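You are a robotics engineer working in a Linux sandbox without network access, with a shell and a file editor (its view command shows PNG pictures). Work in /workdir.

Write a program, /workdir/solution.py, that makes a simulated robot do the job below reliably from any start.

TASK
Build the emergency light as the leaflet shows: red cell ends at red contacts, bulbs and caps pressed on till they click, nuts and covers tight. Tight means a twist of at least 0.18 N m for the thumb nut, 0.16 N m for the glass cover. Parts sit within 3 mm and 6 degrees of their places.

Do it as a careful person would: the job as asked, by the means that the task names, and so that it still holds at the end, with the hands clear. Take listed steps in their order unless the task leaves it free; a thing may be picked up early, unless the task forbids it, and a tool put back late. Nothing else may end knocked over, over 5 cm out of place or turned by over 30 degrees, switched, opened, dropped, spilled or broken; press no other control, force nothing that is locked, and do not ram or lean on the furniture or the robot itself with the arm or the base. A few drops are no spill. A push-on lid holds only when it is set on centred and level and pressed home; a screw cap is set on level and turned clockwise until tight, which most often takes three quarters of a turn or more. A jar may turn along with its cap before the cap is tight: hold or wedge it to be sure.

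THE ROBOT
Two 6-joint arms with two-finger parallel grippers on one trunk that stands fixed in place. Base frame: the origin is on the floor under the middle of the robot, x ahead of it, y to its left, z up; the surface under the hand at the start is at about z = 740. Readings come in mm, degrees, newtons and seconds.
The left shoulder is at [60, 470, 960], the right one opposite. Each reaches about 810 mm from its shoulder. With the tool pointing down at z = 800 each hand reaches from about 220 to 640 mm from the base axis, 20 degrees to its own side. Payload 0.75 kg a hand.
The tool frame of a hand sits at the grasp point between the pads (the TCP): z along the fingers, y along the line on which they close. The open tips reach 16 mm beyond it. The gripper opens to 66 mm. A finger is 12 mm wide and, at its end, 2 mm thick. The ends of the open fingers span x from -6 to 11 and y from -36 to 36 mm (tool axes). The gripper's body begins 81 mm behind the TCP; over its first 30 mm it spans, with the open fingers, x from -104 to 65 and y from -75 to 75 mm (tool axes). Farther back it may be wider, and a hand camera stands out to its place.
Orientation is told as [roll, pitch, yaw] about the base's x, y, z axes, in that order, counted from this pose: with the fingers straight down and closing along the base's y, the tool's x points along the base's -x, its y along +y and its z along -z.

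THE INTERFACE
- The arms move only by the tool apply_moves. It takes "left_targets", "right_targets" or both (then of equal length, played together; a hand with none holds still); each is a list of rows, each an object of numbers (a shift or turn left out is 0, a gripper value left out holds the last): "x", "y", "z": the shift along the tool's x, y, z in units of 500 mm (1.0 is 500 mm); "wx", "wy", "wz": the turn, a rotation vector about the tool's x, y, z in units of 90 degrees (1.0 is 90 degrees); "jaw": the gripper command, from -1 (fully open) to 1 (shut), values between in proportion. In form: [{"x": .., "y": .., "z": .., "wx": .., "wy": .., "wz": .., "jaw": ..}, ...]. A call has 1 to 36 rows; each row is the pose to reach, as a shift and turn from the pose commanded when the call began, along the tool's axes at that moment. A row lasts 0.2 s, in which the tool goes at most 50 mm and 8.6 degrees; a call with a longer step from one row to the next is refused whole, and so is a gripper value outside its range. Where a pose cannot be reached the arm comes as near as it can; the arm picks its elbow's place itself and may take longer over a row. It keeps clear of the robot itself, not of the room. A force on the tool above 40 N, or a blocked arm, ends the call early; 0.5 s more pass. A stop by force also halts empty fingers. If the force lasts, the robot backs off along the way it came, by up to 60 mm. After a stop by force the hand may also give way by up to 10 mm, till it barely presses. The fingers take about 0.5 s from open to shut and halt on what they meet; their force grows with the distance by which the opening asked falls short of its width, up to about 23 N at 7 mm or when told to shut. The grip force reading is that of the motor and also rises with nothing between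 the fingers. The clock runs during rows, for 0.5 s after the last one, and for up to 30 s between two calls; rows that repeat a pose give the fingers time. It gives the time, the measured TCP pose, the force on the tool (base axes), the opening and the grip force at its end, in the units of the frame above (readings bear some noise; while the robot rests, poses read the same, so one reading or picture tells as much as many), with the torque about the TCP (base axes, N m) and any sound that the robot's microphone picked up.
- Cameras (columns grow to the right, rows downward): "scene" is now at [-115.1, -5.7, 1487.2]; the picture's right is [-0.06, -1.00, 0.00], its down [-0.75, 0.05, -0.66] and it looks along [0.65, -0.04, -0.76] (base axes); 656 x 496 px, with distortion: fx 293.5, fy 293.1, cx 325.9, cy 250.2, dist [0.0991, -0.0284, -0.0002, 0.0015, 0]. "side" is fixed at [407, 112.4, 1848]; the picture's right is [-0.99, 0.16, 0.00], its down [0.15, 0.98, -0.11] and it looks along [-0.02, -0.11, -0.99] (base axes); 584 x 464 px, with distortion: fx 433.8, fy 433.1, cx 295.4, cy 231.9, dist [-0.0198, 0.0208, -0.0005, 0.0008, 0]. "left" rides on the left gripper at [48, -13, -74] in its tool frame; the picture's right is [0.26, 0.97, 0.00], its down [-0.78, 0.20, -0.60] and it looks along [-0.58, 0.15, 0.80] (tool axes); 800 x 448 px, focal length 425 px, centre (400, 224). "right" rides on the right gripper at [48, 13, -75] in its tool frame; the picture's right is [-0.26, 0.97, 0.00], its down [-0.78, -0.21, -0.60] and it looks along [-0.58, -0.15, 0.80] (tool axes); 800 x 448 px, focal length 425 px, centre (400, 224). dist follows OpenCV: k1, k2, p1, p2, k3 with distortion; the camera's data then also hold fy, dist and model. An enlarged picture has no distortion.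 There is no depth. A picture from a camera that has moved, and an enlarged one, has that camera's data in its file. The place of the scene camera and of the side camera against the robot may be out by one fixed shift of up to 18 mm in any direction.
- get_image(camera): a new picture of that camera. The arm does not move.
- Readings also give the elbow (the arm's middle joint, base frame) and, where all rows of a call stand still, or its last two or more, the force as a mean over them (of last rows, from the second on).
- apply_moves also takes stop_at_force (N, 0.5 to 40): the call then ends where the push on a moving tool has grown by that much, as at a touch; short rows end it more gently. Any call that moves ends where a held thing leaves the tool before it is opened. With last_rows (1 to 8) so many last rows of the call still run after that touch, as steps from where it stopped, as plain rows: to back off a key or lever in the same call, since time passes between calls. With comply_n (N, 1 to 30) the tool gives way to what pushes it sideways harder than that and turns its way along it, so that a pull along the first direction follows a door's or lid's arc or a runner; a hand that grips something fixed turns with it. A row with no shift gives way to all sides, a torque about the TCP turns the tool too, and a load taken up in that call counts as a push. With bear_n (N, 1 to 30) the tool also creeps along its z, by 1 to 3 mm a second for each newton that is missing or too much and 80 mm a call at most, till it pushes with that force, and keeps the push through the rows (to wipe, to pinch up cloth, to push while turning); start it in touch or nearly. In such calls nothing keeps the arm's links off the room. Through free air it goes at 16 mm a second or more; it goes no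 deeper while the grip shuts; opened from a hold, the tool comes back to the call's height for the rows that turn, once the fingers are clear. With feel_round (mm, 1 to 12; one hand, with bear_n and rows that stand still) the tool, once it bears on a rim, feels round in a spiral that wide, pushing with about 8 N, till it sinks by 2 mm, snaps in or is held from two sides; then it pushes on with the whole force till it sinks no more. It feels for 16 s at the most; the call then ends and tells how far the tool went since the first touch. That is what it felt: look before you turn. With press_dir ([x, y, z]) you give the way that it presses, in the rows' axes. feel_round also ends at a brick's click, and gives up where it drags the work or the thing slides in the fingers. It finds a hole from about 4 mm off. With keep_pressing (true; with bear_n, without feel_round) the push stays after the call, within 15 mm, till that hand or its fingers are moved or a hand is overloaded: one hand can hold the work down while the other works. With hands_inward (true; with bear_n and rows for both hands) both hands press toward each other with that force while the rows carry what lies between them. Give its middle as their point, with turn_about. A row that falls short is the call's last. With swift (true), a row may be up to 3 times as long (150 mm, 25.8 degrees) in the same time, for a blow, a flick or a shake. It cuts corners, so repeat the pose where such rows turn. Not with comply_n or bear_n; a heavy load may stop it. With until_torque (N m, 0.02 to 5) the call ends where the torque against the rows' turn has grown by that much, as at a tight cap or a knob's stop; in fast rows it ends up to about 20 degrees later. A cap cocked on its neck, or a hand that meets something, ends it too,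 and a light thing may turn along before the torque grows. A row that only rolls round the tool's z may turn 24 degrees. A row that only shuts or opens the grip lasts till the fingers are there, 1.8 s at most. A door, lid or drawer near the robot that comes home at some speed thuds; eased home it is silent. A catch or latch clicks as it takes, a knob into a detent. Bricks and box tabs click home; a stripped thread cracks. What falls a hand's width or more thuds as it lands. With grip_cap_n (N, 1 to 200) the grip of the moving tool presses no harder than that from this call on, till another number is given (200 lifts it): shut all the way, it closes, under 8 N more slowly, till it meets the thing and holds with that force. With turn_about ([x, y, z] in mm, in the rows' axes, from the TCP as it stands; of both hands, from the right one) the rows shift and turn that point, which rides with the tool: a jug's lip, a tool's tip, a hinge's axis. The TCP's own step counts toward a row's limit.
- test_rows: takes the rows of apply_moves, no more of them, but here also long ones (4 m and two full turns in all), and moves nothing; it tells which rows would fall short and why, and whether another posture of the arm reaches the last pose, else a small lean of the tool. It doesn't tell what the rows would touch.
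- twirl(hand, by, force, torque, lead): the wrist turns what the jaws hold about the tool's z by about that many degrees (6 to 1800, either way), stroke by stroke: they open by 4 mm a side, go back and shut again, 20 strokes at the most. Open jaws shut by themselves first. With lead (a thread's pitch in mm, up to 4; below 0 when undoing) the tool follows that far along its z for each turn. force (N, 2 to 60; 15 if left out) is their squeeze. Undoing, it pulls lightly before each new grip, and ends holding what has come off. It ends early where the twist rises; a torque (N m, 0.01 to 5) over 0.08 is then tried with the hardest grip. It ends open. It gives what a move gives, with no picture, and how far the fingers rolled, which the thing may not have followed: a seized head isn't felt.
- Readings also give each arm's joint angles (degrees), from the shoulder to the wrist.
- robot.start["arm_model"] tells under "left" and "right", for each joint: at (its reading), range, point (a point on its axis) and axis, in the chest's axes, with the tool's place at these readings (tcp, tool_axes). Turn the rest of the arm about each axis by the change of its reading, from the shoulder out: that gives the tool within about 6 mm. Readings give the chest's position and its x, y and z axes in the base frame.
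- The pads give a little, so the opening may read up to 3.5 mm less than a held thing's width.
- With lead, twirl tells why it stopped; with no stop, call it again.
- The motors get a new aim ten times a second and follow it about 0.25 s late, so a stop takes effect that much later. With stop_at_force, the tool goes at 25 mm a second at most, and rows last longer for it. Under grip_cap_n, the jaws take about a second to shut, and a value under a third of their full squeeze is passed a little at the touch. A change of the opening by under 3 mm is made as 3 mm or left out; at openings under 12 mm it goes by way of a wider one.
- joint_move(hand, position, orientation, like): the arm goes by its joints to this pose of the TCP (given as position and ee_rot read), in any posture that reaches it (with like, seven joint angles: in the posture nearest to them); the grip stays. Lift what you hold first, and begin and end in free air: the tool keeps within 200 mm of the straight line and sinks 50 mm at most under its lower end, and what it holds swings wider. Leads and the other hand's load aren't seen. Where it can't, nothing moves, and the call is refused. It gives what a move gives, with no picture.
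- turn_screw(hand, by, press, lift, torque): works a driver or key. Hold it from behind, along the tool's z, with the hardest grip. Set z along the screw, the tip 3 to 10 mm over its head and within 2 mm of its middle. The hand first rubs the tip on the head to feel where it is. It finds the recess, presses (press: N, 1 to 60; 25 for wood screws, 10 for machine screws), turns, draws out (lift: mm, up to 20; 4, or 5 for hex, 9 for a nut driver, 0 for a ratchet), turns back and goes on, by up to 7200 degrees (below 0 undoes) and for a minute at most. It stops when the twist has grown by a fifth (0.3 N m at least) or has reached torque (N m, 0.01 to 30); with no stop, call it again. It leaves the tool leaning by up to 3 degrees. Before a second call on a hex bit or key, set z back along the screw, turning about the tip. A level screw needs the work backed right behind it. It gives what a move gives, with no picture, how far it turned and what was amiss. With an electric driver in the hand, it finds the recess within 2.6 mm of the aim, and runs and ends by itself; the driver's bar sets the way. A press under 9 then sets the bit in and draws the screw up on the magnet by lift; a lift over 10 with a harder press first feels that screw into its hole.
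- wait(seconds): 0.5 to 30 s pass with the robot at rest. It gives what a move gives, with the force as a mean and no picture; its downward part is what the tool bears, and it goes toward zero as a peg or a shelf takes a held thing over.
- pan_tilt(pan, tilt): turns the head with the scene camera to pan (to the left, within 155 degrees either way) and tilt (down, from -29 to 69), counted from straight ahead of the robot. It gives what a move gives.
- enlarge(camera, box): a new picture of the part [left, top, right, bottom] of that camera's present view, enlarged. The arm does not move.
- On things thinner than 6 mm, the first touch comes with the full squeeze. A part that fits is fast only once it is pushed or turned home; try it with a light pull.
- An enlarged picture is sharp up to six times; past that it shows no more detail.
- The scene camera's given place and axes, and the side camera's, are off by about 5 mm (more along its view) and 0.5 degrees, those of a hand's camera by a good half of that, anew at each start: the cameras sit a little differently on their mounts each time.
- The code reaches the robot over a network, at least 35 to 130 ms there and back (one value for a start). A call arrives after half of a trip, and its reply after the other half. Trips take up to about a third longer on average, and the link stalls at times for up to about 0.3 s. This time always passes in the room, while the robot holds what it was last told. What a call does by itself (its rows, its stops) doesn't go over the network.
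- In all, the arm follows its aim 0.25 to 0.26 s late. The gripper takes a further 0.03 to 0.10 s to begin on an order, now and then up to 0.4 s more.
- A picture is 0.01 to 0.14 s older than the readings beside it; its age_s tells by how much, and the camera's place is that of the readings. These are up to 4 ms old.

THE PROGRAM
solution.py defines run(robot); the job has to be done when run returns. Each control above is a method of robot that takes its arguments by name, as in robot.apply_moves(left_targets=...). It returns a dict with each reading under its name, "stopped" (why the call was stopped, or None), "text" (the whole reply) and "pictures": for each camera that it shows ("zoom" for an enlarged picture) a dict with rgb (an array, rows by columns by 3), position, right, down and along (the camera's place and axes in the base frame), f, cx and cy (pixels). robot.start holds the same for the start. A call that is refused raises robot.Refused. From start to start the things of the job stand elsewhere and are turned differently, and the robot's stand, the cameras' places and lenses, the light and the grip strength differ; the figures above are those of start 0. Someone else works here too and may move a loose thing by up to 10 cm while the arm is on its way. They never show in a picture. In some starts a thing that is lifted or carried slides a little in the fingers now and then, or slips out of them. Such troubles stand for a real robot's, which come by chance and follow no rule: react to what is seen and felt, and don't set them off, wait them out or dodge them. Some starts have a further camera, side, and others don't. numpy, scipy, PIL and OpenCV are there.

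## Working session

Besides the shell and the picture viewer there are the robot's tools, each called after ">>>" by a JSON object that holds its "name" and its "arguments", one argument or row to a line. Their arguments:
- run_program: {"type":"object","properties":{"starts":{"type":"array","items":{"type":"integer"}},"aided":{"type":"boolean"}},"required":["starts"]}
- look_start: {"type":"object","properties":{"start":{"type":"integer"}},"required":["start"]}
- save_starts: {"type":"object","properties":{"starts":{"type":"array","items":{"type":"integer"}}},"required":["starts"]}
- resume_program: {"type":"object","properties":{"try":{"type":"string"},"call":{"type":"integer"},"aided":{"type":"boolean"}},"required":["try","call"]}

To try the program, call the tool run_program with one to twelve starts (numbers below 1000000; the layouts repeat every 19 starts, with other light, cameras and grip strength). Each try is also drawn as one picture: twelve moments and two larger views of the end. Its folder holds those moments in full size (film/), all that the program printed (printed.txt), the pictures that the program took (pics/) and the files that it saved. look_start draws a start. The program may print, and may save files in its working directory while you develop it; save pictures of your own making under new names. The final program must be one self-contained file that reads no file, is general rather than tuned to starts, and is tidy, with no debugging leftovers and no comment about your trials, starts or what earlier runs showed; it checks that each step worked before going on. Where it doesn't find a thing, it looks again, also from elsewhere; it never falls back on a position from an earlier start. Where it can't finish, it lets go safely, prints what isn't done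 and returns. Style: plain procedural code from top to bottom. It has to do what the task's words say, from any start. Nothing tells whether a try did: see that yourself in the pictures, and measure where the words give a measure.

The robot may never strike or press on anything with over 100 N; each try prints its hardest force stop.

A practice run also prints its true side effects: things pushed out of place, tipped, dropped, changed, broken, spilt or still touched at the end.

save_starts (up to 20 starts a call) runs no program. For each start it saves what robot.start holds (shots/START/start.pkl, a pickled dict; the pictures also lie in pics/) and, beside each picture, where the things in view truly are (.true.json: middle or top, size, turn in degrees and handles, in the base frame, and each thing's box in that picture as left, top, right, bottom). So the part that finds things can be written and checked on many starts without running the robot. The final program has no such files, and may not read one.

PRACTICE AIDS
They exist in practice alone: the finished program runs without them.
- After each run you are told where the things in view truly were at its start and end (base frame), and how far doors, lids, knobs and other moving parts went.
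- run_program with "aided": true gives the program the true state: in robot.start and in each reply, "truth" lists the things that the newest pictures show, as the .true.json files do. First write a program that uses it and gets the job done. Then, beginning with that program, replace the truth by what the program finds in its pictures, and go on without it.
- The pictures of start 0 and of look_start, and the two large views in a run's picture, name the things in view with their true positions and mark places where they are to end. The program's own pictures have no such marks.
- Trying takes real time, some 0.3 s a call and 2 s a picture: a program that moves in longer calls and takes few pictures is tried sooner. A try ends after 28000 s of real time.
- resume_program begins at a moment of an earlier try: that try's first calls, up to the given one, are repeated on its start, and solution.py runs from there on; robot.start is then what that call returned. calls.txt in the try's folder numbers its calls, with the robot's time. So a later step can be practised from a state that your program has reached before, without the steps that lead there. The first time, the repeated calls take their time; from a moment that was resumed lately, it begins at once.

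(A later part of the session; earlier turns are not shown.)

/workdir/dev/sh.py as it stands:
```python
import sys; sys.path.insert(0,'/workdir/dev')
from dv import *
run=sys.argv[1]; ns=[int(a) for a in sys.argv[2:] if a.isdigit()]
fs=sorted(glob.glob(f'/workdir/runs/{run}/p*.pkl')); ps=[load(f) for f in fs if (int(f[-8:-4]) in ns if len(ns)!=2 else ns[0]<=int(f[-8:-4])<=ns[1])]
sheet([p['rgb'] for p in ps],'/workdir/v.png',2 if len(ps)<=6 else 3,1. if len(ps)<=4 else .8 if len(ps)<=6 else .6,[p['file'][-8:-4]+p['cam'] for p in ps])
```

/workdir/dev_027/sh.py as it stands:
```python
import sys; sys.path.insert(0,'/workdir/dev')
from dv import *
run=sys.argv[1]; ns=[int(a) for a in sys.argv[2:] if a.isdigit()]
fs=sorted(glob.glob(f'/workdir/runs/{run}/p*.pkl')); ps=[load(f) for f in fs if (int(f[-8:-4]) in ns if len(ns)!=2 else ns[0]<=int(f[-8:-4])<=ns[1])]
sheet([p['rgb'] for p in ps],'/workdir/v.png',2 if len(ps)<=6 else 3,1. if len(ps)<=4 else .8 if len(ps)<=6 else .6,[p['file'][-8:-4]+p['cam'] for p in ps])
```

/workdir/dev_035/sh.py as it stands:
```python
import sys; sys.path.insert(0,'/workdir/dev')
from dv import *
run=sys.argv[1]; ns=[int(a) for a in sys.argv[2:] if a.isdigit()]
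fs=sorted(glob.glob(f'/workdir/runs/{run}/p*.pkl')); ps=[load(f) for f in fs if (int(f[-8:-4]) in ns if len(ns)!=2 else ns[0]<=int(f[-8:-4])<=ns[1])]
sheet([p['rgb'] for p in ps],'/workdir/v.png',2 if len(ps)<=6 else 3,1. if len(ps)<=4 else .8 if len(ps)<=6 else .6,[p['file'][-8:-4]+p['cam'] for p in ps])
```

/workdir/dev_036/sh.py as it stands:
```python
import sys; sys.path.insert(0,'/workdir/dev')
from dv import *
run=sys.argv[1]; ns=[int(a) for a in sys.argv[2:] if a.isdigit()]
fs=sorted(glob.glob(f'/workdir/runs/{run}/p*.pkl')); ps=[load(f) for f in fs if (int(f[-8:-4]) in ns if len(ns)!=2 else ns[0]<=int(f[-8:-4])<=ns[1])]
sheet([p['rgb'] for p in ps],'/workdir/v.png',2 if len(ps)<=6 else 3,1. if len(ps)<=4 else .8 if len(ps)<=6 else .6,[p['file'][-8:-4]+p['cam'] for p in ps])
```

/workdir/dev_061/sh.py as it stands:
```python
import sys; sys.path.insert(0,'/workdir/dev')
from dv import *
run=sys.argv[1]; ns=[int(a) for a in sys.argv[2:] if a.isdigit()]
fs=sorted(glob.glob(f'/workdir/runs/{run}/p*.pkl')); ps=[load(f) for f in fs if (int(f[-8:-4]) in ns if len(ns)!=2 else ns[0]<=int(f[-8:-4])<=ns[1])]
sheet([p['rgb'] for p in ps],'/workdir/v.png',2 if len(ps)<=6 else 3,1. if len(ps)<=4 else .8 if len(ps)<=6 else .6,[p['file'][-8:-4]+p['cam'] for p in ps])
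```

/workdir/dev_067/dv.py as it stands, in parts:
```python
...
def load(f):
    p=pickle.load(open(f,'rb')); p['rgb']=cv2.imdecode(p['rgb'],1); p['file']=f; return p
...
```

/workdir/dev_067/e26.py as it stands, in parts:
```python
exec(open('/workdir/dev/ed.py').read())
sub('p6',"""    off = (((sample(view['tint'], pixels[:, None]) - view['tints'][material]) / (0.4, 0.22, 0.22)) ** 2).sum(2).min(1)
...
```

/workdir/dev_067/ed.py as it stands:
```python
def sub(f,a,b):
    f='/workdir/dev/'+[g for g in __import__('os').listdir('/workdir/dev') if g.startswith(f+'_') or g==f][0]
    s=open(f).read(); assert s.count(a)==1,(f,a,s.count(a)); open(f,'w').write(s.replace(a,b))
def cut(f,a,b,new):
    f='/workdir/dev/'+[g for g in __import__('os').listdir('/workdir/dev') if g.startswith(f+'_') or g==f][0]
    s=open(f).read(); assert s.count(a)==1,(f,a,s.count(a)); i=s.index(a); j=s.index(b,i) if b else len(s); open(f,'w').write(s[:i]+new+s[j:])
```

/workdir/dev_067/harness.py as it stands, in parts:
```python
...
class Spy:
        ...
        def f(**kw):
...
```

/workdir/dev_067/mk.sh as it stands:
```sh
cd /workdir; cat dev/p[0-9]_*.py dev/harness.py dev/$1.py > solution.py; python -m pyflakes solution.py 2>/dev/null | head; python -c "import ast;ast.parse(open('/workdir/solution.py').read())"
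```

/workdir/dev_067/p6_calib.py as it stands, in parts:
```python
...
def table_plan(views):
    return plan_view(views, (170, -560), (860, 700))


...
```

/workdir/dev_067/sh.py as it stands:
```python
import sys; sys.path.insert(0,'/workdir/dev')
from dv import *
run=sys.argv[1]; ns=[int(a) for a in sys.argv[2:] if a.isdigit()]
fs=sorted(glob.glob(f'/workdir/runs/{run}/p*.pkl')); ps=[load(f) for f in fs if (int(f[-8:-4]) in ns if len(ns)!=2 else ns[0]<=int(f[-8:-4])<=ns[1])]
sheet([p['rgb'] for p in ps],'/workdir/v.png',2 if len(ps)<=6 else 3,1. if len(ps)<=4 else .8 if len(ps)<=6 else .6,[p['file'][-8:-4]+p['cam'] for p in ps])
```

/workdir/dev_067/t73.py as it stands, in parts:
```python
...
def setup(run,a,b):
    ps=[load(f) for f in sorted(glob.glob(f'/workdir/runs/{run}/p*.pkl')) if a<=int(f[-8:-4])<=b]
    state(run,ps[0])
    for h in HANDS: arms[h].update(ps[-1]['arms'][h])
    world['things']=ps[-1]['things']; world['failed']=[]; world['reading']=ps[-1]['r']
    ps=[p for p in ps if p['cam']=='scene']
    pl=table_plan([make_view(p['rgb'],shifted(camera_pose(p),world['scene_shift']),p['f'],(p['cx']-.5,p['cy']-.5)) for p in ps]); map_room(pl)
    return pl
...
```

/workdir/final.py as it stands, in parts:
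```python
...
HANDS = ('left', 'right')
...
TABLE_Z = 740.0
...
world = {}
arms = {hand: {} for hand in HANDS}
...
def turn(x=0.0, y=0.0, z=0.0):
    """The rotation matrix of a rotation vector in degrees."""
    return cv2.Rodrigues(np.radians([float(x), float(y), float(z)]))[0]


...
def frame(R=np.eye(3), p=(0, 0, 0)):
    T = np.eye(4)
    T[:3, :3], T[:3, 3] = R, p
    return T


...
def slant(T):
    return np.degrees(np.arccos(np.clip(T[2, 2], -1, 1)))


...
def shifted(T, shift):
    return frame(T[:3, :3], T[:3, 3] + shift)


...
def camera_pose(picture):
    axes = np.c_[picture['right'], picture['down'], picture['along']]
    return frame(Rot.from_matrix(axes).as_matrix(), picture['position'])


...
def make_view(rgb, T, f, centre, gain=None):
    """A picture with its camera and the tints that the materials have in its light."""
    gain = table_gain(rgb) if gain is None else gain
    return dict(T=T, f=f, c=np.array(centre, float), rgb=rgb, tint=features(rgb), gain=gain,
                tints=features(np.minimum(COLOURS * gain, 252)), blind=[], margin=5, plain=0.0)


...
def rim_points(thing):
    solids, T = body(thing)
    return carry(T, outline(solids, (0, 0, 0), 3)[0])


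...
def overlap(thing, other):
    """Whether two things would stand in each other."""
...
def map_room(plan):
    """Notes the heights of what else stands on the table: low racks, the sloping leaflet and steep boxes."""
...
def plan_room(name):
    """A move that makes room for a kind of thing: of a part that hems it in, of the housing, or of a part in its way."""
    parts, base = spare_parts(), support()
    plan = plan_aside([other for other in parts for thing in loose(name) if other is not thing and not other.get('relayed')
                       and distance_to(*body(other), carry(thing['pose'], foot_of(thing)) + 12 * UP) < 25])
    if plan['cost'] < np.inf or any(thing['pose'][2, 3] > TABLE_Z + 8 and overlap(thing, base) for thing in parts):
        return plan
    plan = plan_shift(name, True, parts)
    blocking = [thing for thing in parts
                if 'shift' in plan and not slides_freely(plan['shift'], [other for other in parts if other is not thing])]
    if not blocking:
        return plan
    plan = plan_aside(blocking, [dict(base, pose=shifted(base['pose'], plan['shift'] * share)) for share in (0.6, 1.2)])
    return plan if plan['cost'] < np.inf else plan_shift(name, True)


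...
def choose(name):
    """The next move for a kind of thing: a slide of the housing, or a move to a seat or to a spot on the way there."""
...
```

```bash
cd /workdir && sed -n 1,280p dev/p7_plan.py; sed -n 331,400p dev/p7_plan.py
```

```text
# ---------------------------------------------------------------- choosing grips and ways

ORDER = ('cell', 'surge module', 'mains terminal', 'charger module', 'front plate', 'thumb nut',
         'green cap', 'red cap', 'bulb', 'reflector', 'glass cover')
PAD = np.array([2.5, 0.0, 11.0])
GRIP_HEIGHT = {'cell': 9, 'charger module': 16, 'surge module': 14, 'mains terminal': 12, 'thumb nut': 11,
               'green cap': 9, 'red cap': 9, 'bulb': 18, 'reflector': 24, 'glass cover': 16, 'front plate': 11, 'housing': 35}
PITCH = {'thumb nut': 1.0, 'glass cover': 2.0}
CLICKING = ('green cap', 'red cap', 'bulb')
TOPPLING = CLICKING + tuple(PITCH)
LIFT = 42.0


def seats(name):
    """The places of a kind of thing, in the housing's frame."""
    if name == 'cell':
        return [level(x, 0, FLOOR_Z - 1.2, 90 if i % 2 == 0 else -90) for i, x in enumerate(CELL_X)]
    if name in POCKETS:
        return [level(*POCKETS[name][:2], FLOOR_Z)]
    if name in ('green cap', 'red cap'):
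        return [level(0, PEG_Y if name == 'green cap' else -PEG_Y, WALL_Z + BLOCK_Z)]
    if name == 'front plate':
        return [level(0, 0, WALL_Z)]
    return [level((STUD_X if name == 'thumb nut' else LAMP_X) * side, 0, WALL_Z + PLATE_Z) for side in (-1, 1)]


def free_seats(name):
    filled = [thing['seat'][:3, 3] for thing in built() if thing['kind'] == name]
    return [seat for seat in seats(name) if all(np.linalg.norm(seat[:3, 3] - place) > 5 for place in filled)]


def seat_pose(seat, height=0.0):
    return shifted(things_of('housing')[0]['pose'] @ seat, height * UP)


def grips(name, upright=False, lean=0):
    """The ways to hold a kind of thing, the most upright first: each with its cost, its width and the tool's pose on the thing.

    A thing that has to be tipped over is best held at a lean to its own axis, and a small one with the very ends of the fingers.
    """
    kind = KINDS[name]
    widths = {'front plate': (24, 99), 'housing': (99, 4)}.get(name, [2 * half for half in kind['half']])
    places = {'housing': [(x, y) for x in (0, -35, 35, -70, 70) for y in (-58, 58)], 'cell': [(0, 0), (-9, 0), (9, 0)],
              'charger module': [(0, 0), (0, -20), (0, 20)]}.get(name, [(0, 0)])
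    pad = PAD * (not upright, 1, 1) + 2.5 * UP * (lean > 0 and max(kind['half']) < 10)
    for off in [0] if upright else sorted(range(-48, 49, 8), key=abs):
        for tilt, (x, y), yaw in product(sorted({off + lean, off - lean}), places, (0, 180, 90, 270) if kind['fold'] else (0,)):
            width, R = widths[yaw % 180 == 0], attitude(yaw, tilt)
            z = GRIP_HEIGHT[name] + 0.04 * min(abs(tilt), 180 - abs(tilt))
            cost = (off / 20) ** 2 + abs(off) / 40 + (abs(x) / 100 if name == 'housing' else np.hypot(x, y) / 6)
            if width < 60:
                yield dict(cost=cost, width=width, pose=frame(R, (x, y, z if abs(tilt) < 100 else kind['height'] - z) - R @ pad))


def grips_across(thing):
    """The ways to hold a toppled module with the fingers closing level; one that is wedged askew gets pinched by its edges."""
    kind, pose = KINDS[thing['kind']], thing['pose']
    spans, middle = pose[:3, :3] * (*kind['half'], kind['height'] / 2), carry(pose, centre_of(kind))
    for x, y, _ in pose[:3, :3].T[np.abs(pose[2, :3]) < 0.72]:
        for tilt, yaw, back in product((0, -15, 15, -30, 30, -40, 40, -45, 45, -50, 50), (90, 270), (0, 2, 4, 7)):
            R = attitude(np.degrees(np.arctan2(y, x)) + yaw, tilt)
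            width = 2 * np.abs(R[:, 1] @ spans).sum()
            if width < 50:
                yield dict(cost=abs(tilt) / 30 + back / 2, width=width, pose=inverse(pose) @ frame(R, middle - R @ (PAD + back * UP)))


def turned(T, yaws):
    return [T @ level(0, 0, 0, yaw) for yaw in yaws]


def alike(name, T):
    """The poses in which a thing looks as it does in this one."""
    return turned(T, range(0, 360, KINDS[name]['fold'] or 15))


def hover_over(T, name):
    """Where the hand looks at a thing before it takes it: with the fingertips clear of its top, and both its ends in view."""
    back, aside = KINDS[name]['height'] - GRIP_HEIGHT[name] + 28, np.clip(max(KINDS[name]['half']) - 20, 0, 15)
    return shifted(T, (UP - T[:3, 2]) / (1 - T[2, 2]) * back + T[:3, 0] * (aside, aside, 0))


def strain(hand, T, heavy=False):
    """A cost for the posture, which is endless out of reach.

    A stretched arm or a straight wrist moves badly, the more so under load. A pose in which a step has failed is shunned too.
    """
    if T[2, 2] > -0.45 or not reachable(hand, T):
        return np.inf
    q = joints_for(hand, T)
    straight = max((70 if heavy else 52) - q[2], 0) / 9
    stretch = max(q[1] - 60, 0) / 6 + straight + max(straight - 0.5, 0) ** 2
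    near_trunk = max(150 - carry(T, (-110, 0, -120))[0], 0) / 30
    apart = [(np.linalg.norm((carry(T, PAD) - carry(other, PAD))[:2]), np.sum(T[:3, :3] * other[:3, :3])) for other in world['failed']]
    tried = sum(1.5 * (distance < 5) + (distance < 25 and trace > 2.9) for distance, trace in apart)
    wrist = abs(q[3]) / 60 + max(q[4] - 105, 28 - q[4], 0) / 12 + (q[5] / 150) ** 2
    return stretch + 4 * abs(T[2, 1]) + wrist + near_trunk + tried


def near_platform(T, gap):
    """A cost for the hand's nearness to the edge of the robot's platform, where the arm may refuse to go on."""
    points = carry(T, np.r_[finger_skin(gap + 8), BODY_SKIN])
    return max(PLATFORM_X + 11 - points[points[:, 2] < PLATFORM_Z + 5, 0].min(initial=np.inf), 0) / 4


def best_stance(hand, thing, options):
    """The cheapest of options = [(cost, tool pose, gap)] that the hand can reach, with room for it there and above."""
    best = (np.inf, None, None)
    for cost, T, gap in sorted(((cost + strain(hand, T, reach_of(thing) > 100), T, gap) for cost, T, gap in options), key=lambda option: option[0]):
        if cost >= best[0]:
            break
        above = [shifted(T, LIFT * UP), hover_over(T, thing['kind'])]
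        cost += max(strain(hand, pose) for pose in above) / 10 + near_platform(T, gap)
        if cost < best[0]:
            room = min(hand_clearance(pose, gap, [thing]) for pose in [T, shifted(T, 0.4 * LIFT * UP)] + above)
            if room > 0.8 and cost + max(8 - room, 0) / 4 < best[0]:
                best = (cost + max(8 - room, 0) / 4, T, gap)
    return best


def penned(thing):
    """Whether something else than bare table lies beside a thing, as when a cell is between the pegs of its rack."""
    room, across = world['room'], KINDS[thing['kind']]['half'][1] + 12
    beside = carry(thing['pose'], list(product((-8, 0, 8), (-across, across), (0,))))
    return room['table'][pixels_at(room['plan'], beside)].mean() < 0.4


def pick_stance(hand, thing, grip):
    """The fingers may close on an oblong thing askew; they then turn it straight, if it is free to turn."""
    if not KINDS[thing['kind']]['fold']:
        gap = min(grip['width'] + 14, 66)
        return best_stance(hand, thing, [(0, T @ grip['pose'], gap) for T in alike(thing['kind'], thing['pose'])])
    most = {'cell': 50, 'charger module': 40, 'front plate': 0, 'housing': 0}.get(thing['kind'], 20)
    most *= int(slant(thing['pose']) < 30)
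    skews, weight, options = range(-most, most + 1, 10), 1 + 3 * penned(thing), []
    for skew, T in zip(skews, turned(thing['pose'], skews)):
        gaps = (gap for gap in np.arange(grip['width'] + (8 if thing.get('astray') else 12), 67, 4)
                if not skew or distance_to(*body(thing), carry(T @ grip['pose'], finger_skin(gap))) > 4.5)
        options += [(weight * (abs(skew) / 8 + (skew / 30) ** 2), T @ grip['pose'], gap) for gap in islice(gaps, 1)]
    return best_stance(hand, thing, options)


def place_stance(hand, thing, grip, goals):
    return best_stance(hand, thing, [(0, T @ grip['pose'], min(grip['width'] + 7, 66)) for T in goals])


def cheapest(plans):
    return min(plans, key=lambda plan: plan['cost'], default=dict(cost=np.inf))


def plan_carry(hand, thing, goals, upright=False):
    """The best way for one hand to take a thing and put it in one of the goal poses; its cost is endless if there is none."""
    best, lean = dict(cost=np.inf), 8 * round((slant(thing['pose']) + slant(goals[0])) / 16)
    toppled = thing['kind'] in POCKETS and slant(thing['pose']) > 9
    for grip in grips_across(thing) if toppled else grips(thing['kind'], upright, lean):
        if best['cost'] <= grip['cost']:
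            continue
        place_cost, place, _ = place_stance(hand, thing, grip, goals)
        if grip['cost'] + place_cost < best['cost']:
            pick_cost, pick, gap = pick_stance(hand, thing, grip)
            if grip['cost'] + place_cost + pick_cost < best['cost']:
                best = dict(cost=grip['cost'] + place_cost + pick_cost, hand=hand, thing=thing, width=grip['width'],
                            grip=grip['pose'], pick=pick, gap=gap, goal=place @ inverse(grip['pose']))
    return best


def least_cost(name, stance, upright=False):
    """The lowest cost of a stance over all grips."""
    best = np.inf
    for grip in grips(name, upright):
        if grip['cost'] < best:
            best = min(best, grip['cost'] + stance(grip)[0])
    return best


def seat_costs(name, goals):
    """How well each hand reaches the best of the goal poses."""
    thing = loose(name)[0]
    return {hand: least_cost(name, lambda grip: place_stance(hand, thing, grip, goals), name in PITCH) for hand in HANDS}


def free_spots(thing, giver, taker, reserved=()):
    """Places on the bare table with room round them, those that both hands reach most easily first."""
    room = world['room']
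    free = room['bare'] & ~covered(room['plan'], [other for other in (*world['things'], *reserved) if other is not thing])
    spots = np.array([(x, y, TABLE_Z) for x in range(240, 600, 10) for y in range(-500, 600, 10)])
    spare = cv2.distanceTransform(free.astype(np.uint8), cv2.DIST_L2, 3)[pixels_at(room['plan'], spots)] - reach_of(thing)
    far = [np.linalg.norm((spots - SHOULDER[hand])[:, :2], axis=1) for hand in (giver, taker)]
    cost = (np.maximum(far[0] - 520, 0) / 60) ** 2 + (np.maximum(far[1] - 510, 0) / (25 if thing['kind'] in PITCH else 50)) ** 2
    cost += np.maximum(30 - spare, 0) / 15 + np.maximum(300 - spots[:, 0], 0) / 40
    cost += np.linalg.norm(spots - thing['pose'][:3, 3], axis=1) / 2000
    chosen = []
    for spot in spots[spare > 4][np.argsort(cost[spare > 4])]:
        if len(chosen) < 10 and all(np.linalg.norm(spot - other) > 35 for other in chosen):
            chosen.append(spot)
    return chosen


def plan_relay(name, goals):
    """The best way to set a thing down at a spot from which a hand can take it to one of the goals."""
    places = seat_costs(name, goals)
    picks = [(least_cost(name, lambda grip: pick_stance(hand, thing, grip)), hand, thing) for hand in HANDS for thing in loose(name)]
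    pairs = sorted(((cost + places[taker], giver, taker, thing) for cost, giver, thing in picks for taker in HANDS), key=lambda pair: pair[0])
    best = dict(cost=np.inf)
    for least, giver, taker, thing in pairs:
        for spot in free_spots(thing, giver, taker):
            if best['cost'] <= least + 2.5:
                break
            for pose in turned(frame(p=spot), range(0, KINDS[name]['fold'] or 1, 30)):
                onward = plan_carry(taker, dict(thing, pose=pose), goals, name in PITCH)['cost']
                if onward < best['cost']:
                    plan = plan_carry(giver, thing, alike(name, pose))
                    best = cheapest([best, dict(plan, cost=plan['cost'] + onward)])
    return dict(best, cost=best['cost'] + 3, relay=True)


def plan_righting(thing):
    """The best way to stand a toppled thing up on a free spot, or else to lay it down so that this can be done next.

    A wedged module is only pulled out, and left to fall on one of its faces.
    """
    kind = KINDS[thing['kind']]
    stands = [(hand, turned(frame(p=spot), range(0, 360, 15))) for hand in HANDS for spot in free_spots(thing, hand, hand)[:4]]
    if thing['kind'] in POCKETS and np.abs(thing['pose'][2, :3]).max() < 0.96:
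        askew = shifted(thing['pose'], -np.r_[rim_points(thing).mean(0)[:2], rim_points(thing)[:, 2].min()])
        return dict(cheapest(plan_carry(hand, thing, [T @ askew for T in upright]) for hand, upright in stands), relay=True)
    best = cheapest(plan_carry(hand, thing, upright) for hand, upright in stands)
    for hand, upright in stands if best['cost'] > 12 and kind['fold'] < 360 else []:
        for T, axis in product(upright[::2], (1, 0) if kind['fold'] else (1,)):
            tipped = T @ frame(turn(*90 * np.eye(3)[axis]), kind['half'][1 - axis] * UP) @ frame(p=-kind['height'] / 2 * UP)
            plan = plan_carry(hand, thing, turned(tipped, (0, 180)))
            if plan['cost'] + 11 < best['cost']:
                onward = plan_carry(hand, dict(thing, pose=tipped), upright)['cost']
                best = cheapest([best, dict(plan, cost=plan['cost'] + 8 + onward)])
        if best['cost'] < 21:
            break
    return dict(best, relay=True)


def overreach(hand, points):
    """By how many steps of 30 mm the points lie beyond the easy reach of the upright hand."""
    return np.maximum(np.linalg.norm((points - SHOULDER[hand])[..., :2], axis=-1) - 548, 0) / 30


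def awkwardness(name, shifts):
    """For each shift of the housing: how badly the hands would reach the free seats, and how it would hem in the parts."""
    total = 0
    for rank, kind in enumerate(ORDER[ORDER.index(name):]):
        weight = (2 if rank == 0 else 1) * (0.25 if ORDER.index(name) <= ORDER.index('thumb nut') < ORDER.index(kind) else 1)
        fetch = [min([(overreach(hand, thing['pose'][:3, 3]) / 2) ** 2 for thing in loose(kind)] + [2]) for hand in HANDS]
        for seat in free_seats(kind):
            over = np.array([overreach(hand, seat_pose(seat)[:3, 3] + shifts) for hand in HANDS])
            total += weight * (((over.T / 2) ** 2 + fetch).min(1) + (kind in PITCH or kind in CLICKING) * 1.5 * over.min(0) ** 2)
    for thing in spare_parts():
        x, y, _ = np.abs(carry(inverse(seat_pose(np.eye(4))), thing['pose'][:3, 3] - shifts)).T
        room = np.minimum(np.maximum(x - 115, y - 60), np.maximum(x - 142, y - 12)) - reach_of(thing)
        total += (np.clip(30 - room, 0, 35) / 20) ** 2
    return total


def overhang(thing):
    """How far a thing has to be drawn away from the robot before it can rise past the edge of its platform."""
    return max(PLATFORM_X + 8 - carry(thing['pose'], foot_of(thing))[:, 0].min(), 0)


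def slides_freely(shift, ignore):
    """Whether the housing has room all along a shift, and leaves room to lift the plate."""
    rim = np.array([*product(np.linspace(-115, 115, 24), (-60, 60)), *product((-115, 115), np.linspace(-60, 60, 13)),
                    *product((-142, -128, 128, 142), (-12, 0, 12))])
    length = np.linalg.norm(shift)
    ways = [(shift * share, min(0.2 * length * share - 5, 7)) for share in np.linspace(1, 0, int(length / 12) + 2)[1:-1]]
    ends = [(shift, 7)] + [(shift - (overhang(plate), 0, 0), 5) for plate in loose('front plate')]
    for way, margin in ends + ways:
        points = carry(seat_pose(np.eye(4)), [(x, y, z) for x, y in rim + margin * np.sign(rim) for z in (5, 14)])
        if clearance(points + way, [*built(), *ignore]) <= 4:
            return False
    return True


    options = [(abs(tilt) / 10, frame(R, top - R @ fingertip(R)), gap) for tilt, R in attitudes]
    stances = [(*best_stance(hand, thing, options), hand) for hand in HANDS]
    _, T, _, hand = min(stances, key=lambda stance: stance[0] + np.linalg.norm(tool(stance[3])[:3, 3] - top) / 800)
    if T is None:
        raise Trouble(f"no hand reaches the top of the {thing['kind']}")
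    return hand, T
```

```bash
cd /workdir && awk '$1>=405 && $1<=434' runs/071_start150/notes.txt | cut -c1-170 | head -30; ls runs/071_start150/p04[0-3]*.pkl; python dev/sh.py 071_start150 409 434
```

```text
405 t668 survey work 0.93
405 t668 survey ((glaver [580.0 -19.0] 0.97) (glaver [535.0 -305.0] 0.97) (bululb [356.0 -51.0] 0.94) (bululb [599.0 -131.0] 0.93) (thunut [300.0 -15.0] 0.92) (redcap [31
405 t668 ===== thumb nut right  2.87 0.00 [299.6 -14.6] [430.1 -40.2] [48.6 53.6 51.7 3.3 74.2 24.8]
407 t676 hover thumb nut 0.79 [0.1 -0.7 0.4 -0.0 0.0 -0.0]
412 t681 closed 24.50 25.60 [-1.1 -0.4 -1.3 0.2 -0.0 -0.1] 33.40
414 t683 in hand 0.80 [0.0 -0.0 -0.3 0.0 0.7 -0.0] 24.50 4 0.00 0
414 t683 route 2 23.20
416 t686 TROUBLE something has slipped out of the right hand 
426 t696 survey work 0.94
426 t696 survey ((glaver [580.0 -19.0] 0.97) (glaver [535.0 -305.0] 0.97) (bululb [356.0 -51.0] 0.94) (bululb [599.0 -131.0] 0.93) (redcap [310.0 -133.0] 0.88) (grecap [2
434 t716 rounds (16.83 0.56) (16.74 0.56)
434 t716 examined thumb nut [402.6 -47.0 770.0] 0.56 [408.5 -32.2 753.0] 90.01
434 t716 TROUBLE the hands find no way to bring a thumb nut to its place 
runs/071_start150/p0400.pkl
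runs/071_start150/p0401.pkl
runs/071_start150/p0402.pkl
runs/071_start150/p0403.pkl
runs/071_start150/p0404.pkl
runs/071_start150/p0405.pkl
runs/071_start150/p0407.pkl
runs/071_start150/p0414.pkl
runs/071_start150/p0421.pkl
runs/071_start150/p0422.pkl
runs/071_start150/p0423.pkl
runs/071_start150/p0424.pkl
runs/071_start150/p0425.pkl
runs/071_start150/p0426.pkl
runs/071_start150/p0428.pkl
runs/071_start150/p0430.pkl
runs/071_start150/p0432.pkl
runs/071_start150/p0434.pkl
runs/071_start150/p0437.pkl
runs/071_start150/p0438.pkl
runs/071_start150/p0439.pkl
```

View /workdir/v.png

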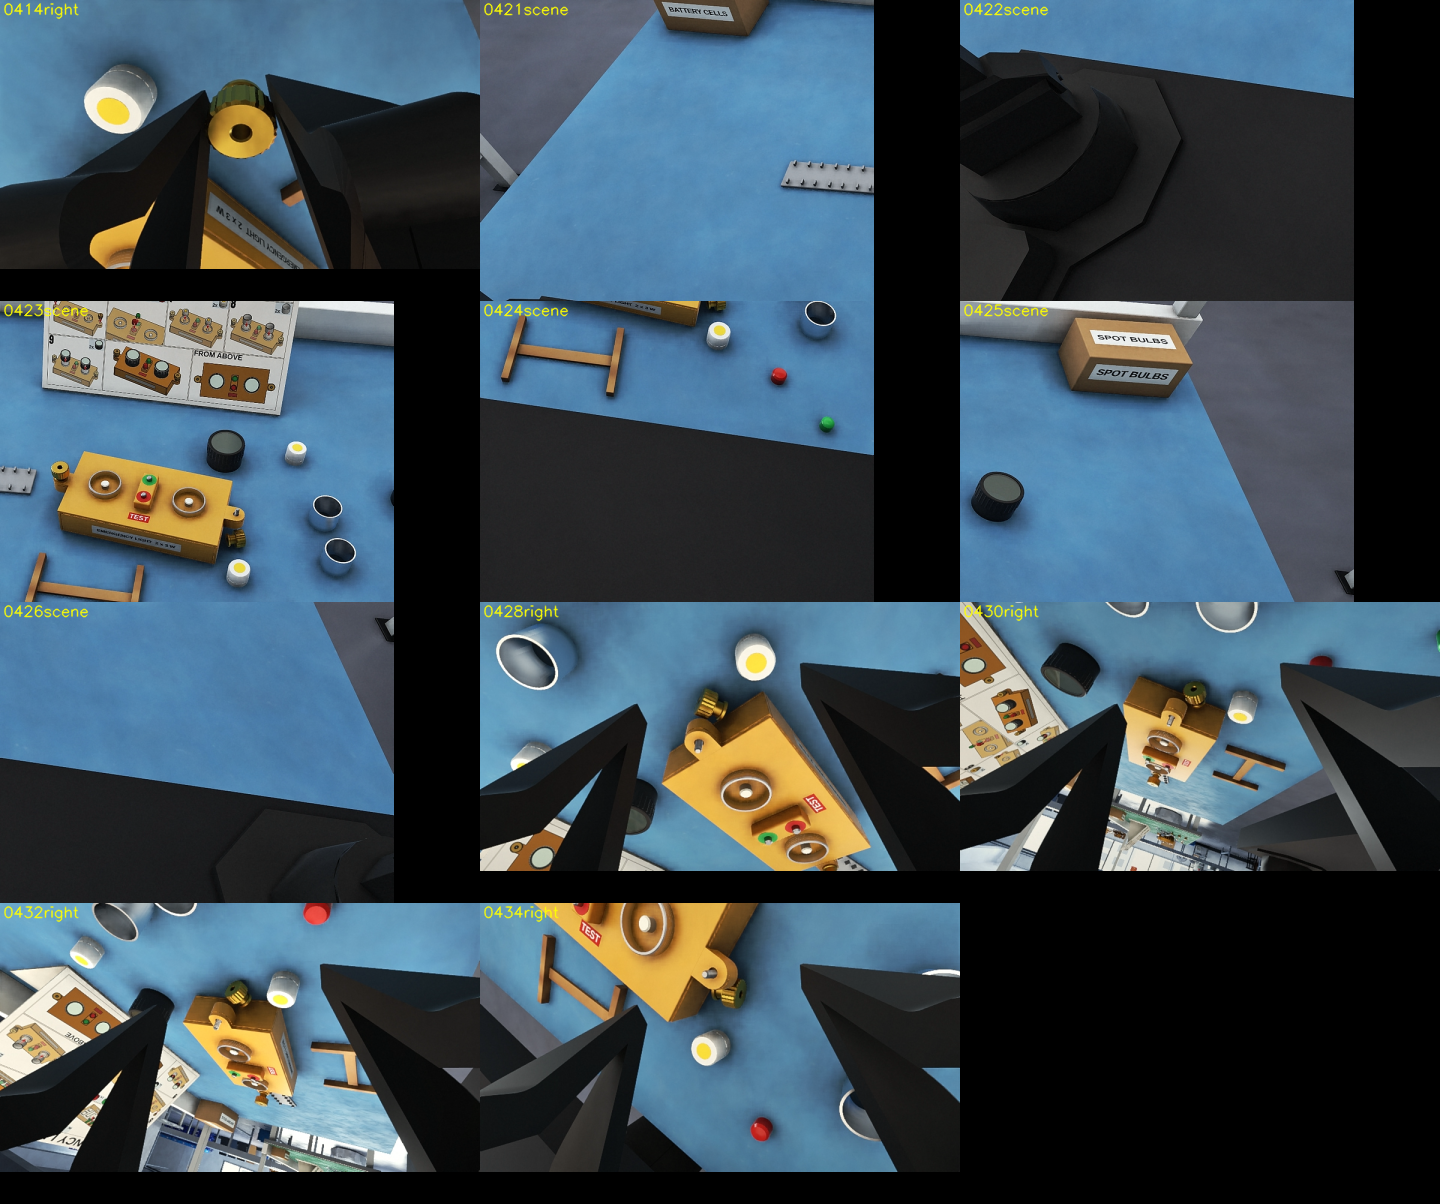

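```bash
cd /workdir && cat dev/t73.py; cat dev/r2.py; cat dev/harness.py | head -120; grep -n "def overlap" -A8 dev/p*.py; grep -n "def spare_parts" -A5 dev/p*.py;  grep -n "def rim_points" -A8 dev/p*.py; grep -n "def foot_of" -A8 dev/p*.py
```

```text
exec(open('/workdir/dev/t30.py').read().split("if __name__")[0])
def note(*a): pass
def setup(run,a,b):
    ps=[load(f) for f in sorted(glob.glob(f'/workdir/runs/{run}/p*.pkl')) if a<=int(f[-8:-4])<=b]
    state(run,ps[0])
    for h in HANDS: arms[h].update(ps[-1]['arms'][h])
    world['things']=ps[-1]['things']; world['failed']=[]; world['reading']=ps[-1]['r']
    ps=[p for p in ps if p['cam']=='scene']
    pl=table_plan([make_view(p['rgb'],shifted(camera_pose(p),world['scene_shift']),p['f'],(p['cx']-.5,p['cy']-.5)) for p in ps]); map_room(pl)
    return pl
if __name__=='__main__':
    pl=setup('049_start63',421,426)
    th=loose('thumb nut')[0]; print(th['pose'][:3,3],support()['pose'][:3,3],heading(support()['pose']))
    print(KINDS['thumb nut']['solids'], KINDS['thumb nut']['height'])
    rows=[]
    for g in grips('thumb nut'):
        for T in alike('thumb nut',th['pose']):
            T=T@g['pose']; h='left'
            if reachable(h,T):
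                gap=g['width']+14
                c=[min(clearance(carry(P,finger_skin(gap)),[th]) for P in (T,shifted(T,.4*LIFT*UP),shifted(T,LIFT*UP),hover_over(T,'thumb nut'))),min(clearance(carry(P,BODY_SKIN)) for P in (T,shifted(T,.4*LIFT*UP),shifted(T,LIFT*UP),hover_over(T,'thumb nut')))]
                rows.append((min(c[0],c[1]-6),round(slant(g['pose'])),round(heading(T@np.diag([-1,1,-1,1]))),round(strain(h,T),1),np.round(c,1)))
    for r in sorted(rows,key=lambda r:-r[0])[:12]: print(r)
    for t in world['things']: print(t['kind'],t['pose'][:3,3].round(),'seat' in t)
    im=pl['rgb'].copy(); im[world['room']['tall']]//=2
    cv2.imwrite('/workdir/v.png',np.rot90(im)[:,:,::-1])
def run(robot):
    restore_arms(robot, '066_start109', 363); arms['left']['aim'] = joints('left')
    arms['left']['held']['retried'] = True
    try:
        for k in ORDER[ORDER.index('thumb nut'):]: complete(k)
        thing = things_of('glass cover')[0]; thing.update(retried=True, sure=False, fast=False); complete('glass cover')
    except Trouble as t: print('Stopped', t)
    withdraw(); note('END')

# ======== development harness
import gzip as _gzip, json as _json, pickle as _pickle, time as _time
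np.set_printoptions(precision=2, suppress=True, linewidth=200)
DEV = dict(n=0, tag='', t0=_time.time())
class Spy:
    def __init__(self, robot):
        self.robot, self.start, self.Refused = robot, robot.start, robot.Refused
    def __getattr__(self, name):
        def f(**kw):
            try:
                r = getattr(self.robot, name)(**kw)
            except self.Refused as e:
                open('log.jsonl', 'a').write(_json.dumps(dict(n=DEV['n'], name=name, refused=str(e)))+'\n'); raise
            DEV['n'] += 1
            if 'truth' in r: DEV['truth'] = r['truth']
            kw2 = {k: (dict(n=len(v), last=v[-1]) if k.endswith('_targets') else v) for k, v in kw.items()}
            open('log.jsonl', 'a').write(_json.dumps(dict(n=DEV['n'], name=name, tag=DEV['tag'], kw=kw2, aim={h: arms[h].get('aim') for h in HANDS},
                r={k: v for k, v in r.items() if k not in ('pictures', 'truth')}), default=lambda o: np.asarray(o).tolist())+'\n')
            if name in ('get_image', 'enlarge'):
                p = r['pictures']['zoom' if name == 'enlarge' else kw['camera']]
                _pickle.dump(dict(p, rgb=cv2.imencode('.jpg', p['rgb'], [cv2.IMWRITE_JPEG_QUALITY, 97, cv2.IMWRITE_JPEG_SAMPLING_FACTOR, cv2.IMWRITE_JPEG_SAMPLING_FACTOR_444])[1], cam=kw['camera'], tag=DEV['tag'], truth=r.get('truth'), things=world.get('things'), arms={h: {k: v for k, v in arms[h].items()} for h in HANDS},
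                    r={k: v for k, v in (r if 'left_position' in r else world['reading']).items() if k not in ('pictures', 'text', 'truth', 'arm_model')}), open(f"p{DEV['n']:04d}.pkl", 'wb'))
            return r
        return f
def _fmt(a):
    if isinstance(a, (float, np.floating)): return '%.2f' % a
    if isinstance(a, np.ndarray): return '[' + ' '.join('%.1f' % x for x in a.ravel()) + ']'
    if isinstance(a, (list, tuple)): return '(' + ' '.join(_fmt(x) for x in a) + ')'
    return str(a)
def note(*a):
    open('notes.txt', 'a').write('%d t%.0f ' % (DEV['n'], world['reading']['time']) + ' '.join(_fmt(x) for x in a) + '\n')
def checkpoint(name):
    with _gzip.open(f'state_{name}.pkl', 'wb', 1) as f: _pickle.dump((DEV['n'], {k: v for k, v in world.items() if k not in ('robot', 'reading')}, arms), f)
    note('CHECKPOINT', name)
def restore(robot, path):
    n, w, a = _pickle.load(_gzip.open(path, 'rb')); DEV['n'] = n
    world.update(w); world.update(robot=Spy(robot), reading=robot.start)
    for h in HANDS: arms[h].update(a[h]); arms[h].setdefault('held', None)
    world.setdefault('clicks', 0); world.setdefault('slides', []); world.setdefault('misses', []); world.setdefault('failed', []); world.setdefault('scene', world.get('cam')); take_reading(robot.start)
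def tell(hand, what=''):
    r = world['reading']; note(what, 'F', np.array(r[hand + '_wrist_force']), 'M', np.array(r[hand + '_torque']) * 100, 'gap', r[hand + '_finger_gap'], r['stopped'], '|', ' '.join(l for l in r['text'].split('\n') if not l.startswith(('left_', 'right_', 'left joints', 'right joints', 'time', 'chest', 'head')))[:260])
def truth_of(hand, thing):
    hand_view(hand); T = [t for t in DEV.get('truth') or [] if thing['kind'] in t['name']]; H = [t for t in DEV.get('truth') or [] if 'housing' in t['name']]
    if T and H:
        t = min(T, key=lambda t: np.linalg.norm(np.array(t['centre']) - thing['pose'][:3, 3])); Hp = level(*H[0]['centre'][:2], 740, H[0]['yaw'])
        note('TRUTH', thing['kind'], carry(inverse(Hp), t['centre']), 'foot', t['foot_top_z'][0] - 740, t['foot_top_z'][1] - 740, 'yaw', t['yaw'] - H[0]['yaw'], 'tilt', t['tilt'])
def restore_at(robot, run, state, call):
    restore(robot, f'/workdir/runs/{run}/state_{state}.pkl'); DEV['n'] = call
    d = next(d for d in map(_json.loads, open(f'/workdir/runs/{run}/log.jsonl')) if d['n'] == call + 1)
    for h in HANDS: arms[h]['aim'] = np.array(d['aim'][h])
def restore_pic(robot, run, call):
    import glob
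    p = _pickle.load(open([f for f in sorted(glob.glob(f'/workdir/runs/{run}/p*.pkl')) if int(f[-8:-4]) <= call][-1], 'rb'))
    restore_at(robot, run, p['tag'].split()[0], call); world['things'] = p['things']; DEV['tag'] = p['tag']; checkpoint(p['tag'].split()[0]); return p['tag']
def go_on(name, last=None):
    try:
        survey()
        for k in ORDER[ORDER.index(name):ORDER.index(last or ORDER[-1]) + 1]: complete(k)
    except Trouble as t: print('Stopped', t)
    withdraw(); note('END')
def restore_arms(robot, run, call):
    import glob
    p = _pickle.load(open([f for f in sorted(glob.glob(f'/workdir/runs/{run}/p*.pkl')) if int(f[-8:-4]) <= call][-1], 'rb'))
    restore_at(robot, run, p['tag'].split()[0], call); world['things'] = p['things']; DEV['tag'] = p['tag']
    for h in HANDS: arms[h].update({k: v for k, v in p['arms'][h].items() if k not in ('aim', 'q')})
dev/p4_find.py:123:def overlap(thing, other):
dev/p4_find.py-124-    """Whether two things would stand in each other."""
dev/p4_find.py-125-    for a, b in ((thing, other), (other, thing)):
dev/p4_find.py-126-        inside = np.abs(carry(inverse(b['pose']), a['pose'][:3, 3])[:2]) - KINDS[b['kind']]['half']
dev/p4_find.py-127-        if inside.max() < 0.6 * min(KINDS[a['kind']]['half']) and not (min(KINDS[b['kind']]['half']) > 50 and inside[0] > -25):
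dev/p4_find.py-128-            return True
dev/p4_find.py-129-    return False
dev/p4_find.py-130-
dev/p4_find.py-131-
dev/p5_room.py:15:def spare_parts():
dev/p5_room.py-16-    """The small things that are still to be built in."""
dev/p5_room.py-17-    return [thing for thing in world['things'] if 'seat' not in thing and thing['kind'] != 'front plate']
dev/p5_room.py-18-
dev/p5_room.py-19-
dev/p5_room.py-20-def built():
dev/p4_find.py:56:def rim_points(thing):
dev/p4_find.py-57-    solids, T = body(thing)
dev/p4_find.py-58-    return carry(T, outline(solids, (0, 0, 0), 3)[0])
dev/p4_find.py-59-
dev/p4_find.py-60-
dev/p4_find.py-61-def reach_of(thing):
dev/p4_find.py-62-    return float(np.hypot(*KINDS[thing['kind']]['half'])) if KINDS[thing['kind']]['fold'] else KINDS[thing['kind']]['half'][0]
dev/p4_find.py-63-
dev/p4_find.py-64-
dev/p5_room.py:108:def foot_of(thing):
dev/p5_room.py-109-    """Points round the foot of a thing, in its own frame."""
dev/p5_room.py-110-    kind = KINDS[thing['kind']]
dev/p5_room.py-111-    a, b = kind['half']
dev/p5_room.py-112-    if not kind['fold']:
dev/p5_room.py-113-        return np.array([(a * np.cos(t), a * np.sin(t), 0) for t in np.linspace(0, 2 * np.pi, 13)] + [(0, 0, 0)])
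dev/p5_room.py-114-    points = np.array([(x, y, 0) for x in np.linspace(-a, a, int(a / 5) + 2) for y in np.linspace(-b, b, int(b / 5) + 2)])
dev/p5_room.py-115-    return points[(np.abs(points[:, 0]) < 118) | (np.abs(points[:, 1]) < 15)]
dev/p5_room.py-116-
```

```bash
cd /workdir && export OMP_NUM_THREADS=1 && python - <<'EOF'
exec(open('/workdir/dev/ed.py').read())
sub('p7', "any(thing['pose'][2, 3] > TABLE_Z + 8 and overlap(thing, base) for thing in parts)", "any(rim_points(thing)[:, 2].min() > TABLE_Z + 8 and overlap(thing, base) for thing in parts)")
EOF
sh dev/mk.sh full; head -12 dev/t30.py
cat > dev/t96.py <<'EOF'
exec(open('/workdir/dev/t73.py').read().split("if __name__")[0])
import time
pl=setup('071_start150',437,444)
th=dict(kind='thumb nut',pose=None)
import pickle
ps=[load(f) for f in sorted(glob.glob('/workdir/runs/071_start150/p*.pkl')) if 435<=int(f[-8:-4])<=470]
for p in ps: print(p['cam'],[ (t['pose'][:3,3].round(),round(slant(t['pose'])), {k:v for k,v in t.items() if k not in('pose','kind','seat')}) for t in p['things'] if t['kind']=='thumb nut' and 'seat' not in t])
EOF
python dev/t96.py | head -20; sed -n '/^def examine/,/^def look_closer/p;/^def look_closer/,/^$/p' dev/p6_calib.py
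```

```text
exec(open('/workdir/dev/all1.py').read())
def state(run,p):
    n,w,a=pickle.load(__import__("gzip").open(f"/workdir/runs/{run}/state_{(p["tag"] or "surge").split()[0]}.pkl","rb")); world.update(w); return w
def inhand(run,n):
    p=load(f'/workdir/runs/{run}/p{n:04d}.pkl'); state(run,p); v=handview(p); h=p['cam']; th=arms[h]['held']; th['pose']=held_pose(h)
    oth=built()
    P,q=refit([v],th,oth,(2,2,1,1.5,1.5,1.5),(14,9,5,3),spacing=3.)
    g=gap_between(inverse(tool(h))@P,arms[h]['grip']); print(run,n,v['gain'],q,g)
    im=overlay(v,[body(dict(th,pose=P))],[body(o) for o in oth],s=2); c=(project(v,carry(P,(0,0,10)))*2).astype(int)
    im=cv2.copyMakeBorder(im,200,200,200,200,0); return im[c[1]:c[1]+400,c[0]:c[0]+400],'%s %d %.2f'%(run[-2:],n,q)
if __name__=='__main__':
    o=[inhand(a.split(':')[0],int(a.split(':')[1])) for a in sys.argv[1:]]
def examine(name, point):
    """Looks closely for a thing that may have fallen or toppled at a place; tells whether it is there."""
    misses = sum(miss['kind'] == name for miss in world['misses'])
    views = [dict(view, plain=0.6) for view in looks_at(point, 4 + misses // 2 % 3)]
    thing = fit_anyhow(views, name, point) if views else dict(score=0)
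    note('examined', name, point, thing['score'], *((thing['pose'][:3, 3], slant(thing['pose'])) if views else ()))
    if thing['score'] < 0.32:
        return False
    world['things'].append(thing)
    if name == 'glass cover':
        end_for_end(views, thing)
    if name in PITCH:
        note_thread(thing)
    return True


def look_closer(thing):
def look_closer(thing):
    forget(thing)
    examine(thing['kind'], carry(thing['pose'], KINDS[thing['kind']]['height'] / 2 * UP) + 10 * UP)
Traceback (most recent call last):
  File "/workdir/dev/t96.py", line 1, in <module>
    exec(open('/workdir/dev/t73.py').read().split("if __name__")[0])
    ~~~~^^^^^^^^^^^^^^^^^^^^^^^^^^^^^^^^^^^^^^^^^^^^^^^^^^^^^^^^^^^^
  File "<string>", line 1
    exec(open('/workdir/dev/t30.py').read().split("
                                                  ^
SyntaxError: unterminated string literal (detected at line 1)
```

```bash
cd /workdir && export OMP_NUM_THREADS=1 && cat > dev/base73.py <<'EOF'
exec(open('/workdir/dev/all1.py').read())
import time, copy
def note(*a): pass
def state(run,p):
    n,w,a=pickle.load(__import__("gzip").open(f"/workdir/runs/{run}/state_{(p['tag'] or 'surge').split()[0]}.pkl","rb")); world.update(w); return w
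def setup(run,a,b):
    ps=[load(f) for f in sorted(glob.glob(f'/workdir/runs/{run}/p*.pkl')) if a<=int(f[-8:-4])<=b]
    state(run,ps[0])
    for h in HANDS: arms[h].update(ps[-1]['arms'][h])
    world['things']=ps[-1]['things']; world['failed']=[]; world['reading']=ps[-1]['r']
    ps=[p for p in ps if p['cam']=='scene']
    pl=table_plan([make_view(p['rgb'],shifted(camera_pose(p),world['scene_shift']),p['f'],(p['cx']-.5,p['cy']-.5)) for p in ps]); map_room(pl)
    return pl
def show(plan):
    if plan['cost']==np.inf: return 'NONE'
    return (plan['thing']['kind'], plan['hand'], round(plan['cost'],1), 'shift %s'%plan['shift'] if 'shift' in plan else 'relay' if 'relay' in plan else 'install', plan['goal'][:3,3].round(), round(slant(plan['goal'])))
EOF
cat > dev/t96.py <<'EOF'
exec(open('/workdir/dev/base73.py').read())
pl=setup('071_start150',421,428)
th=dict(kind='thumb nut',pose=frame(turn(z=-85)@turn(y=90),(408.5,-32.2,753)),examined=True,astray=True)
world['things'].append(th)
t=time.time(); print(show(choose('thumb nut')),time.time()-t)
t=time.time(); p=plan_room('thumb nut'); print(show(p),time.time()-t)
EOF
cat dev/all1.py | head -5; python dev/t96.py; sed -n '/^def fit_anyhow/,/^def note_thread/p' dev/p6_calib.py | head -70;  sed -n '/^def search/,/^$/p;/^def survey/,/^$/p' dev/p6_calib.py
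```

```text
import pickle,glob,json,os,time,sys
for _f in sorted(glob.glob('/workdir/dev/p[0-9]_*.py')): exec(compile(open(_f).read(),_f,'exec'))
exec(open("/workdir/dev/dv.py").read())
def note(*a): print(*a)
np.set_printoptions(precision=2,suppress=True,linewidth=200)
NONE 26.94915008544922
NONE 0.13088250160217285
def fit_anyhow(views, name, point):
    """Fits a thing of a kind to views of a place, at any height; it may also lie on its side or stand on its head."""
    kind = KINDS[name]
    grid = point * (1, 1, 0) + np.mgrid[-66:67:3, -66:67:3, TABLE_Z + 8:TABLE_Z + 105:3].reshape(3, -1).T
    plans = [plan_view([view], point[:2] - 150, point[:2] + 150) for view in views]
    rough = tumble(views, name, grid[sum(stray_colour(plan, name)[pixels_at(plan, grid)] for plan in plans).argmax()])
    finer = tumble(views, name, carry(rough[2], centre_of(kind)))
    _, score, T = max(rough, finer, key=lambda result: result[0])
    note('rounds', rough[:2], finer[:2])
    thing = dict(kind=name, pose=T @ inverse(kind['model']), score=score, examined=True)
    if name in POCKETS:
        thing['pose'] = top_up(views, thing)
    return dict(thing, pose=levelled(thing['pose']), astray=slant(thing['pose']) > 9 or thing['pose'][2, 3] > TABLE_Z + 8)


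def looks_at(point, count):
    """Brings the nearer hand to so many sides of a point, and gives its view from each."""
    hand = min(HANDS, key=lambda hand: np.linalg.norm(point - SHOULDER[hand]))
    make_way(hand)
    for T in varied_looks(hand, [point], count):
        try:
            go(hand, T, 66)
        except Trouble:
            continue
        yield hand_view(hand)


def note_thread(thing):
def survey():
    """Looks the table over with the scene camera, and notes anew where the things are."""
    for hand in HANDS:
        park(hand)
    plan, base = table_plan(scene_views()), support()
    _, quality = refit([plan], base, built(), (3, 3, 3, 0.3, 0.3, 1), (4, 3))
    note('survey work', quality)
    if quality < 0.6:
        pose, better = max((find_work(plan, base['pose'][:3, 3], range(-60, 61, 5), doubt) for doubt in (45, 110)), key=lambda found: found[1])
        note('refound', better, gap_between(pose, base['pose']))
        if better > max(quality + 0.1, 0.5):
            move_work(levelled(pose, TABLE_Z + base['seat'][2, 3]))
    earlier = [thing for thing in world['things'] if 'seat' not in thing and not thing.get('astray')]
    known = [thing for thing in world['things'] if 'seat' in thing or thing.get('astray')]
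    world['things'] = known + recognise(plan, KINDS, known)
    for thing in earlier:
        for other in things_of(thing['kind']):
            if 'tries' in thing and 'seat' not in other and overlap(thing, other):
                other['tries'] = thing['tries']
        if not gone(plan, thing) and len(things_of(thing['kind'])) < KINDS[thing['kind']]['count']:
            if not any(overlap(thing, other) for other in world['things'] if 'seat' not in other):
                world['things'].append(thing)
    map_room(plan)
    note('survey', [(thing['kind'][:3] + thing['kind'][-3:], thing['pose'][:2, 3].round(), thing.get('score', 0)) for thing in world['things'] if 'seat' not in thing])

def search(name):
    """Looks for a missing thing: where the scene camera shows its colours, then with the hands' cameras all over the table."""
    count, tried = len(things_of(name)), list(suspects(world['room']['plan'], name)[:3])
    if any(examine(name, point) for point in tried):
        return
    for plans in sweep():
        if len(things_of(name)) > count:
            return
        for place in [place for plan in plans for place in suspects(plan, name)[:1]]:
            if all(np.linalg.norm(place - other) > 50 for other in tried):
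                tried.append(place)
                if examine(name, place):
                    return
    raise Trouble(f'a {name} is not in sight')
```

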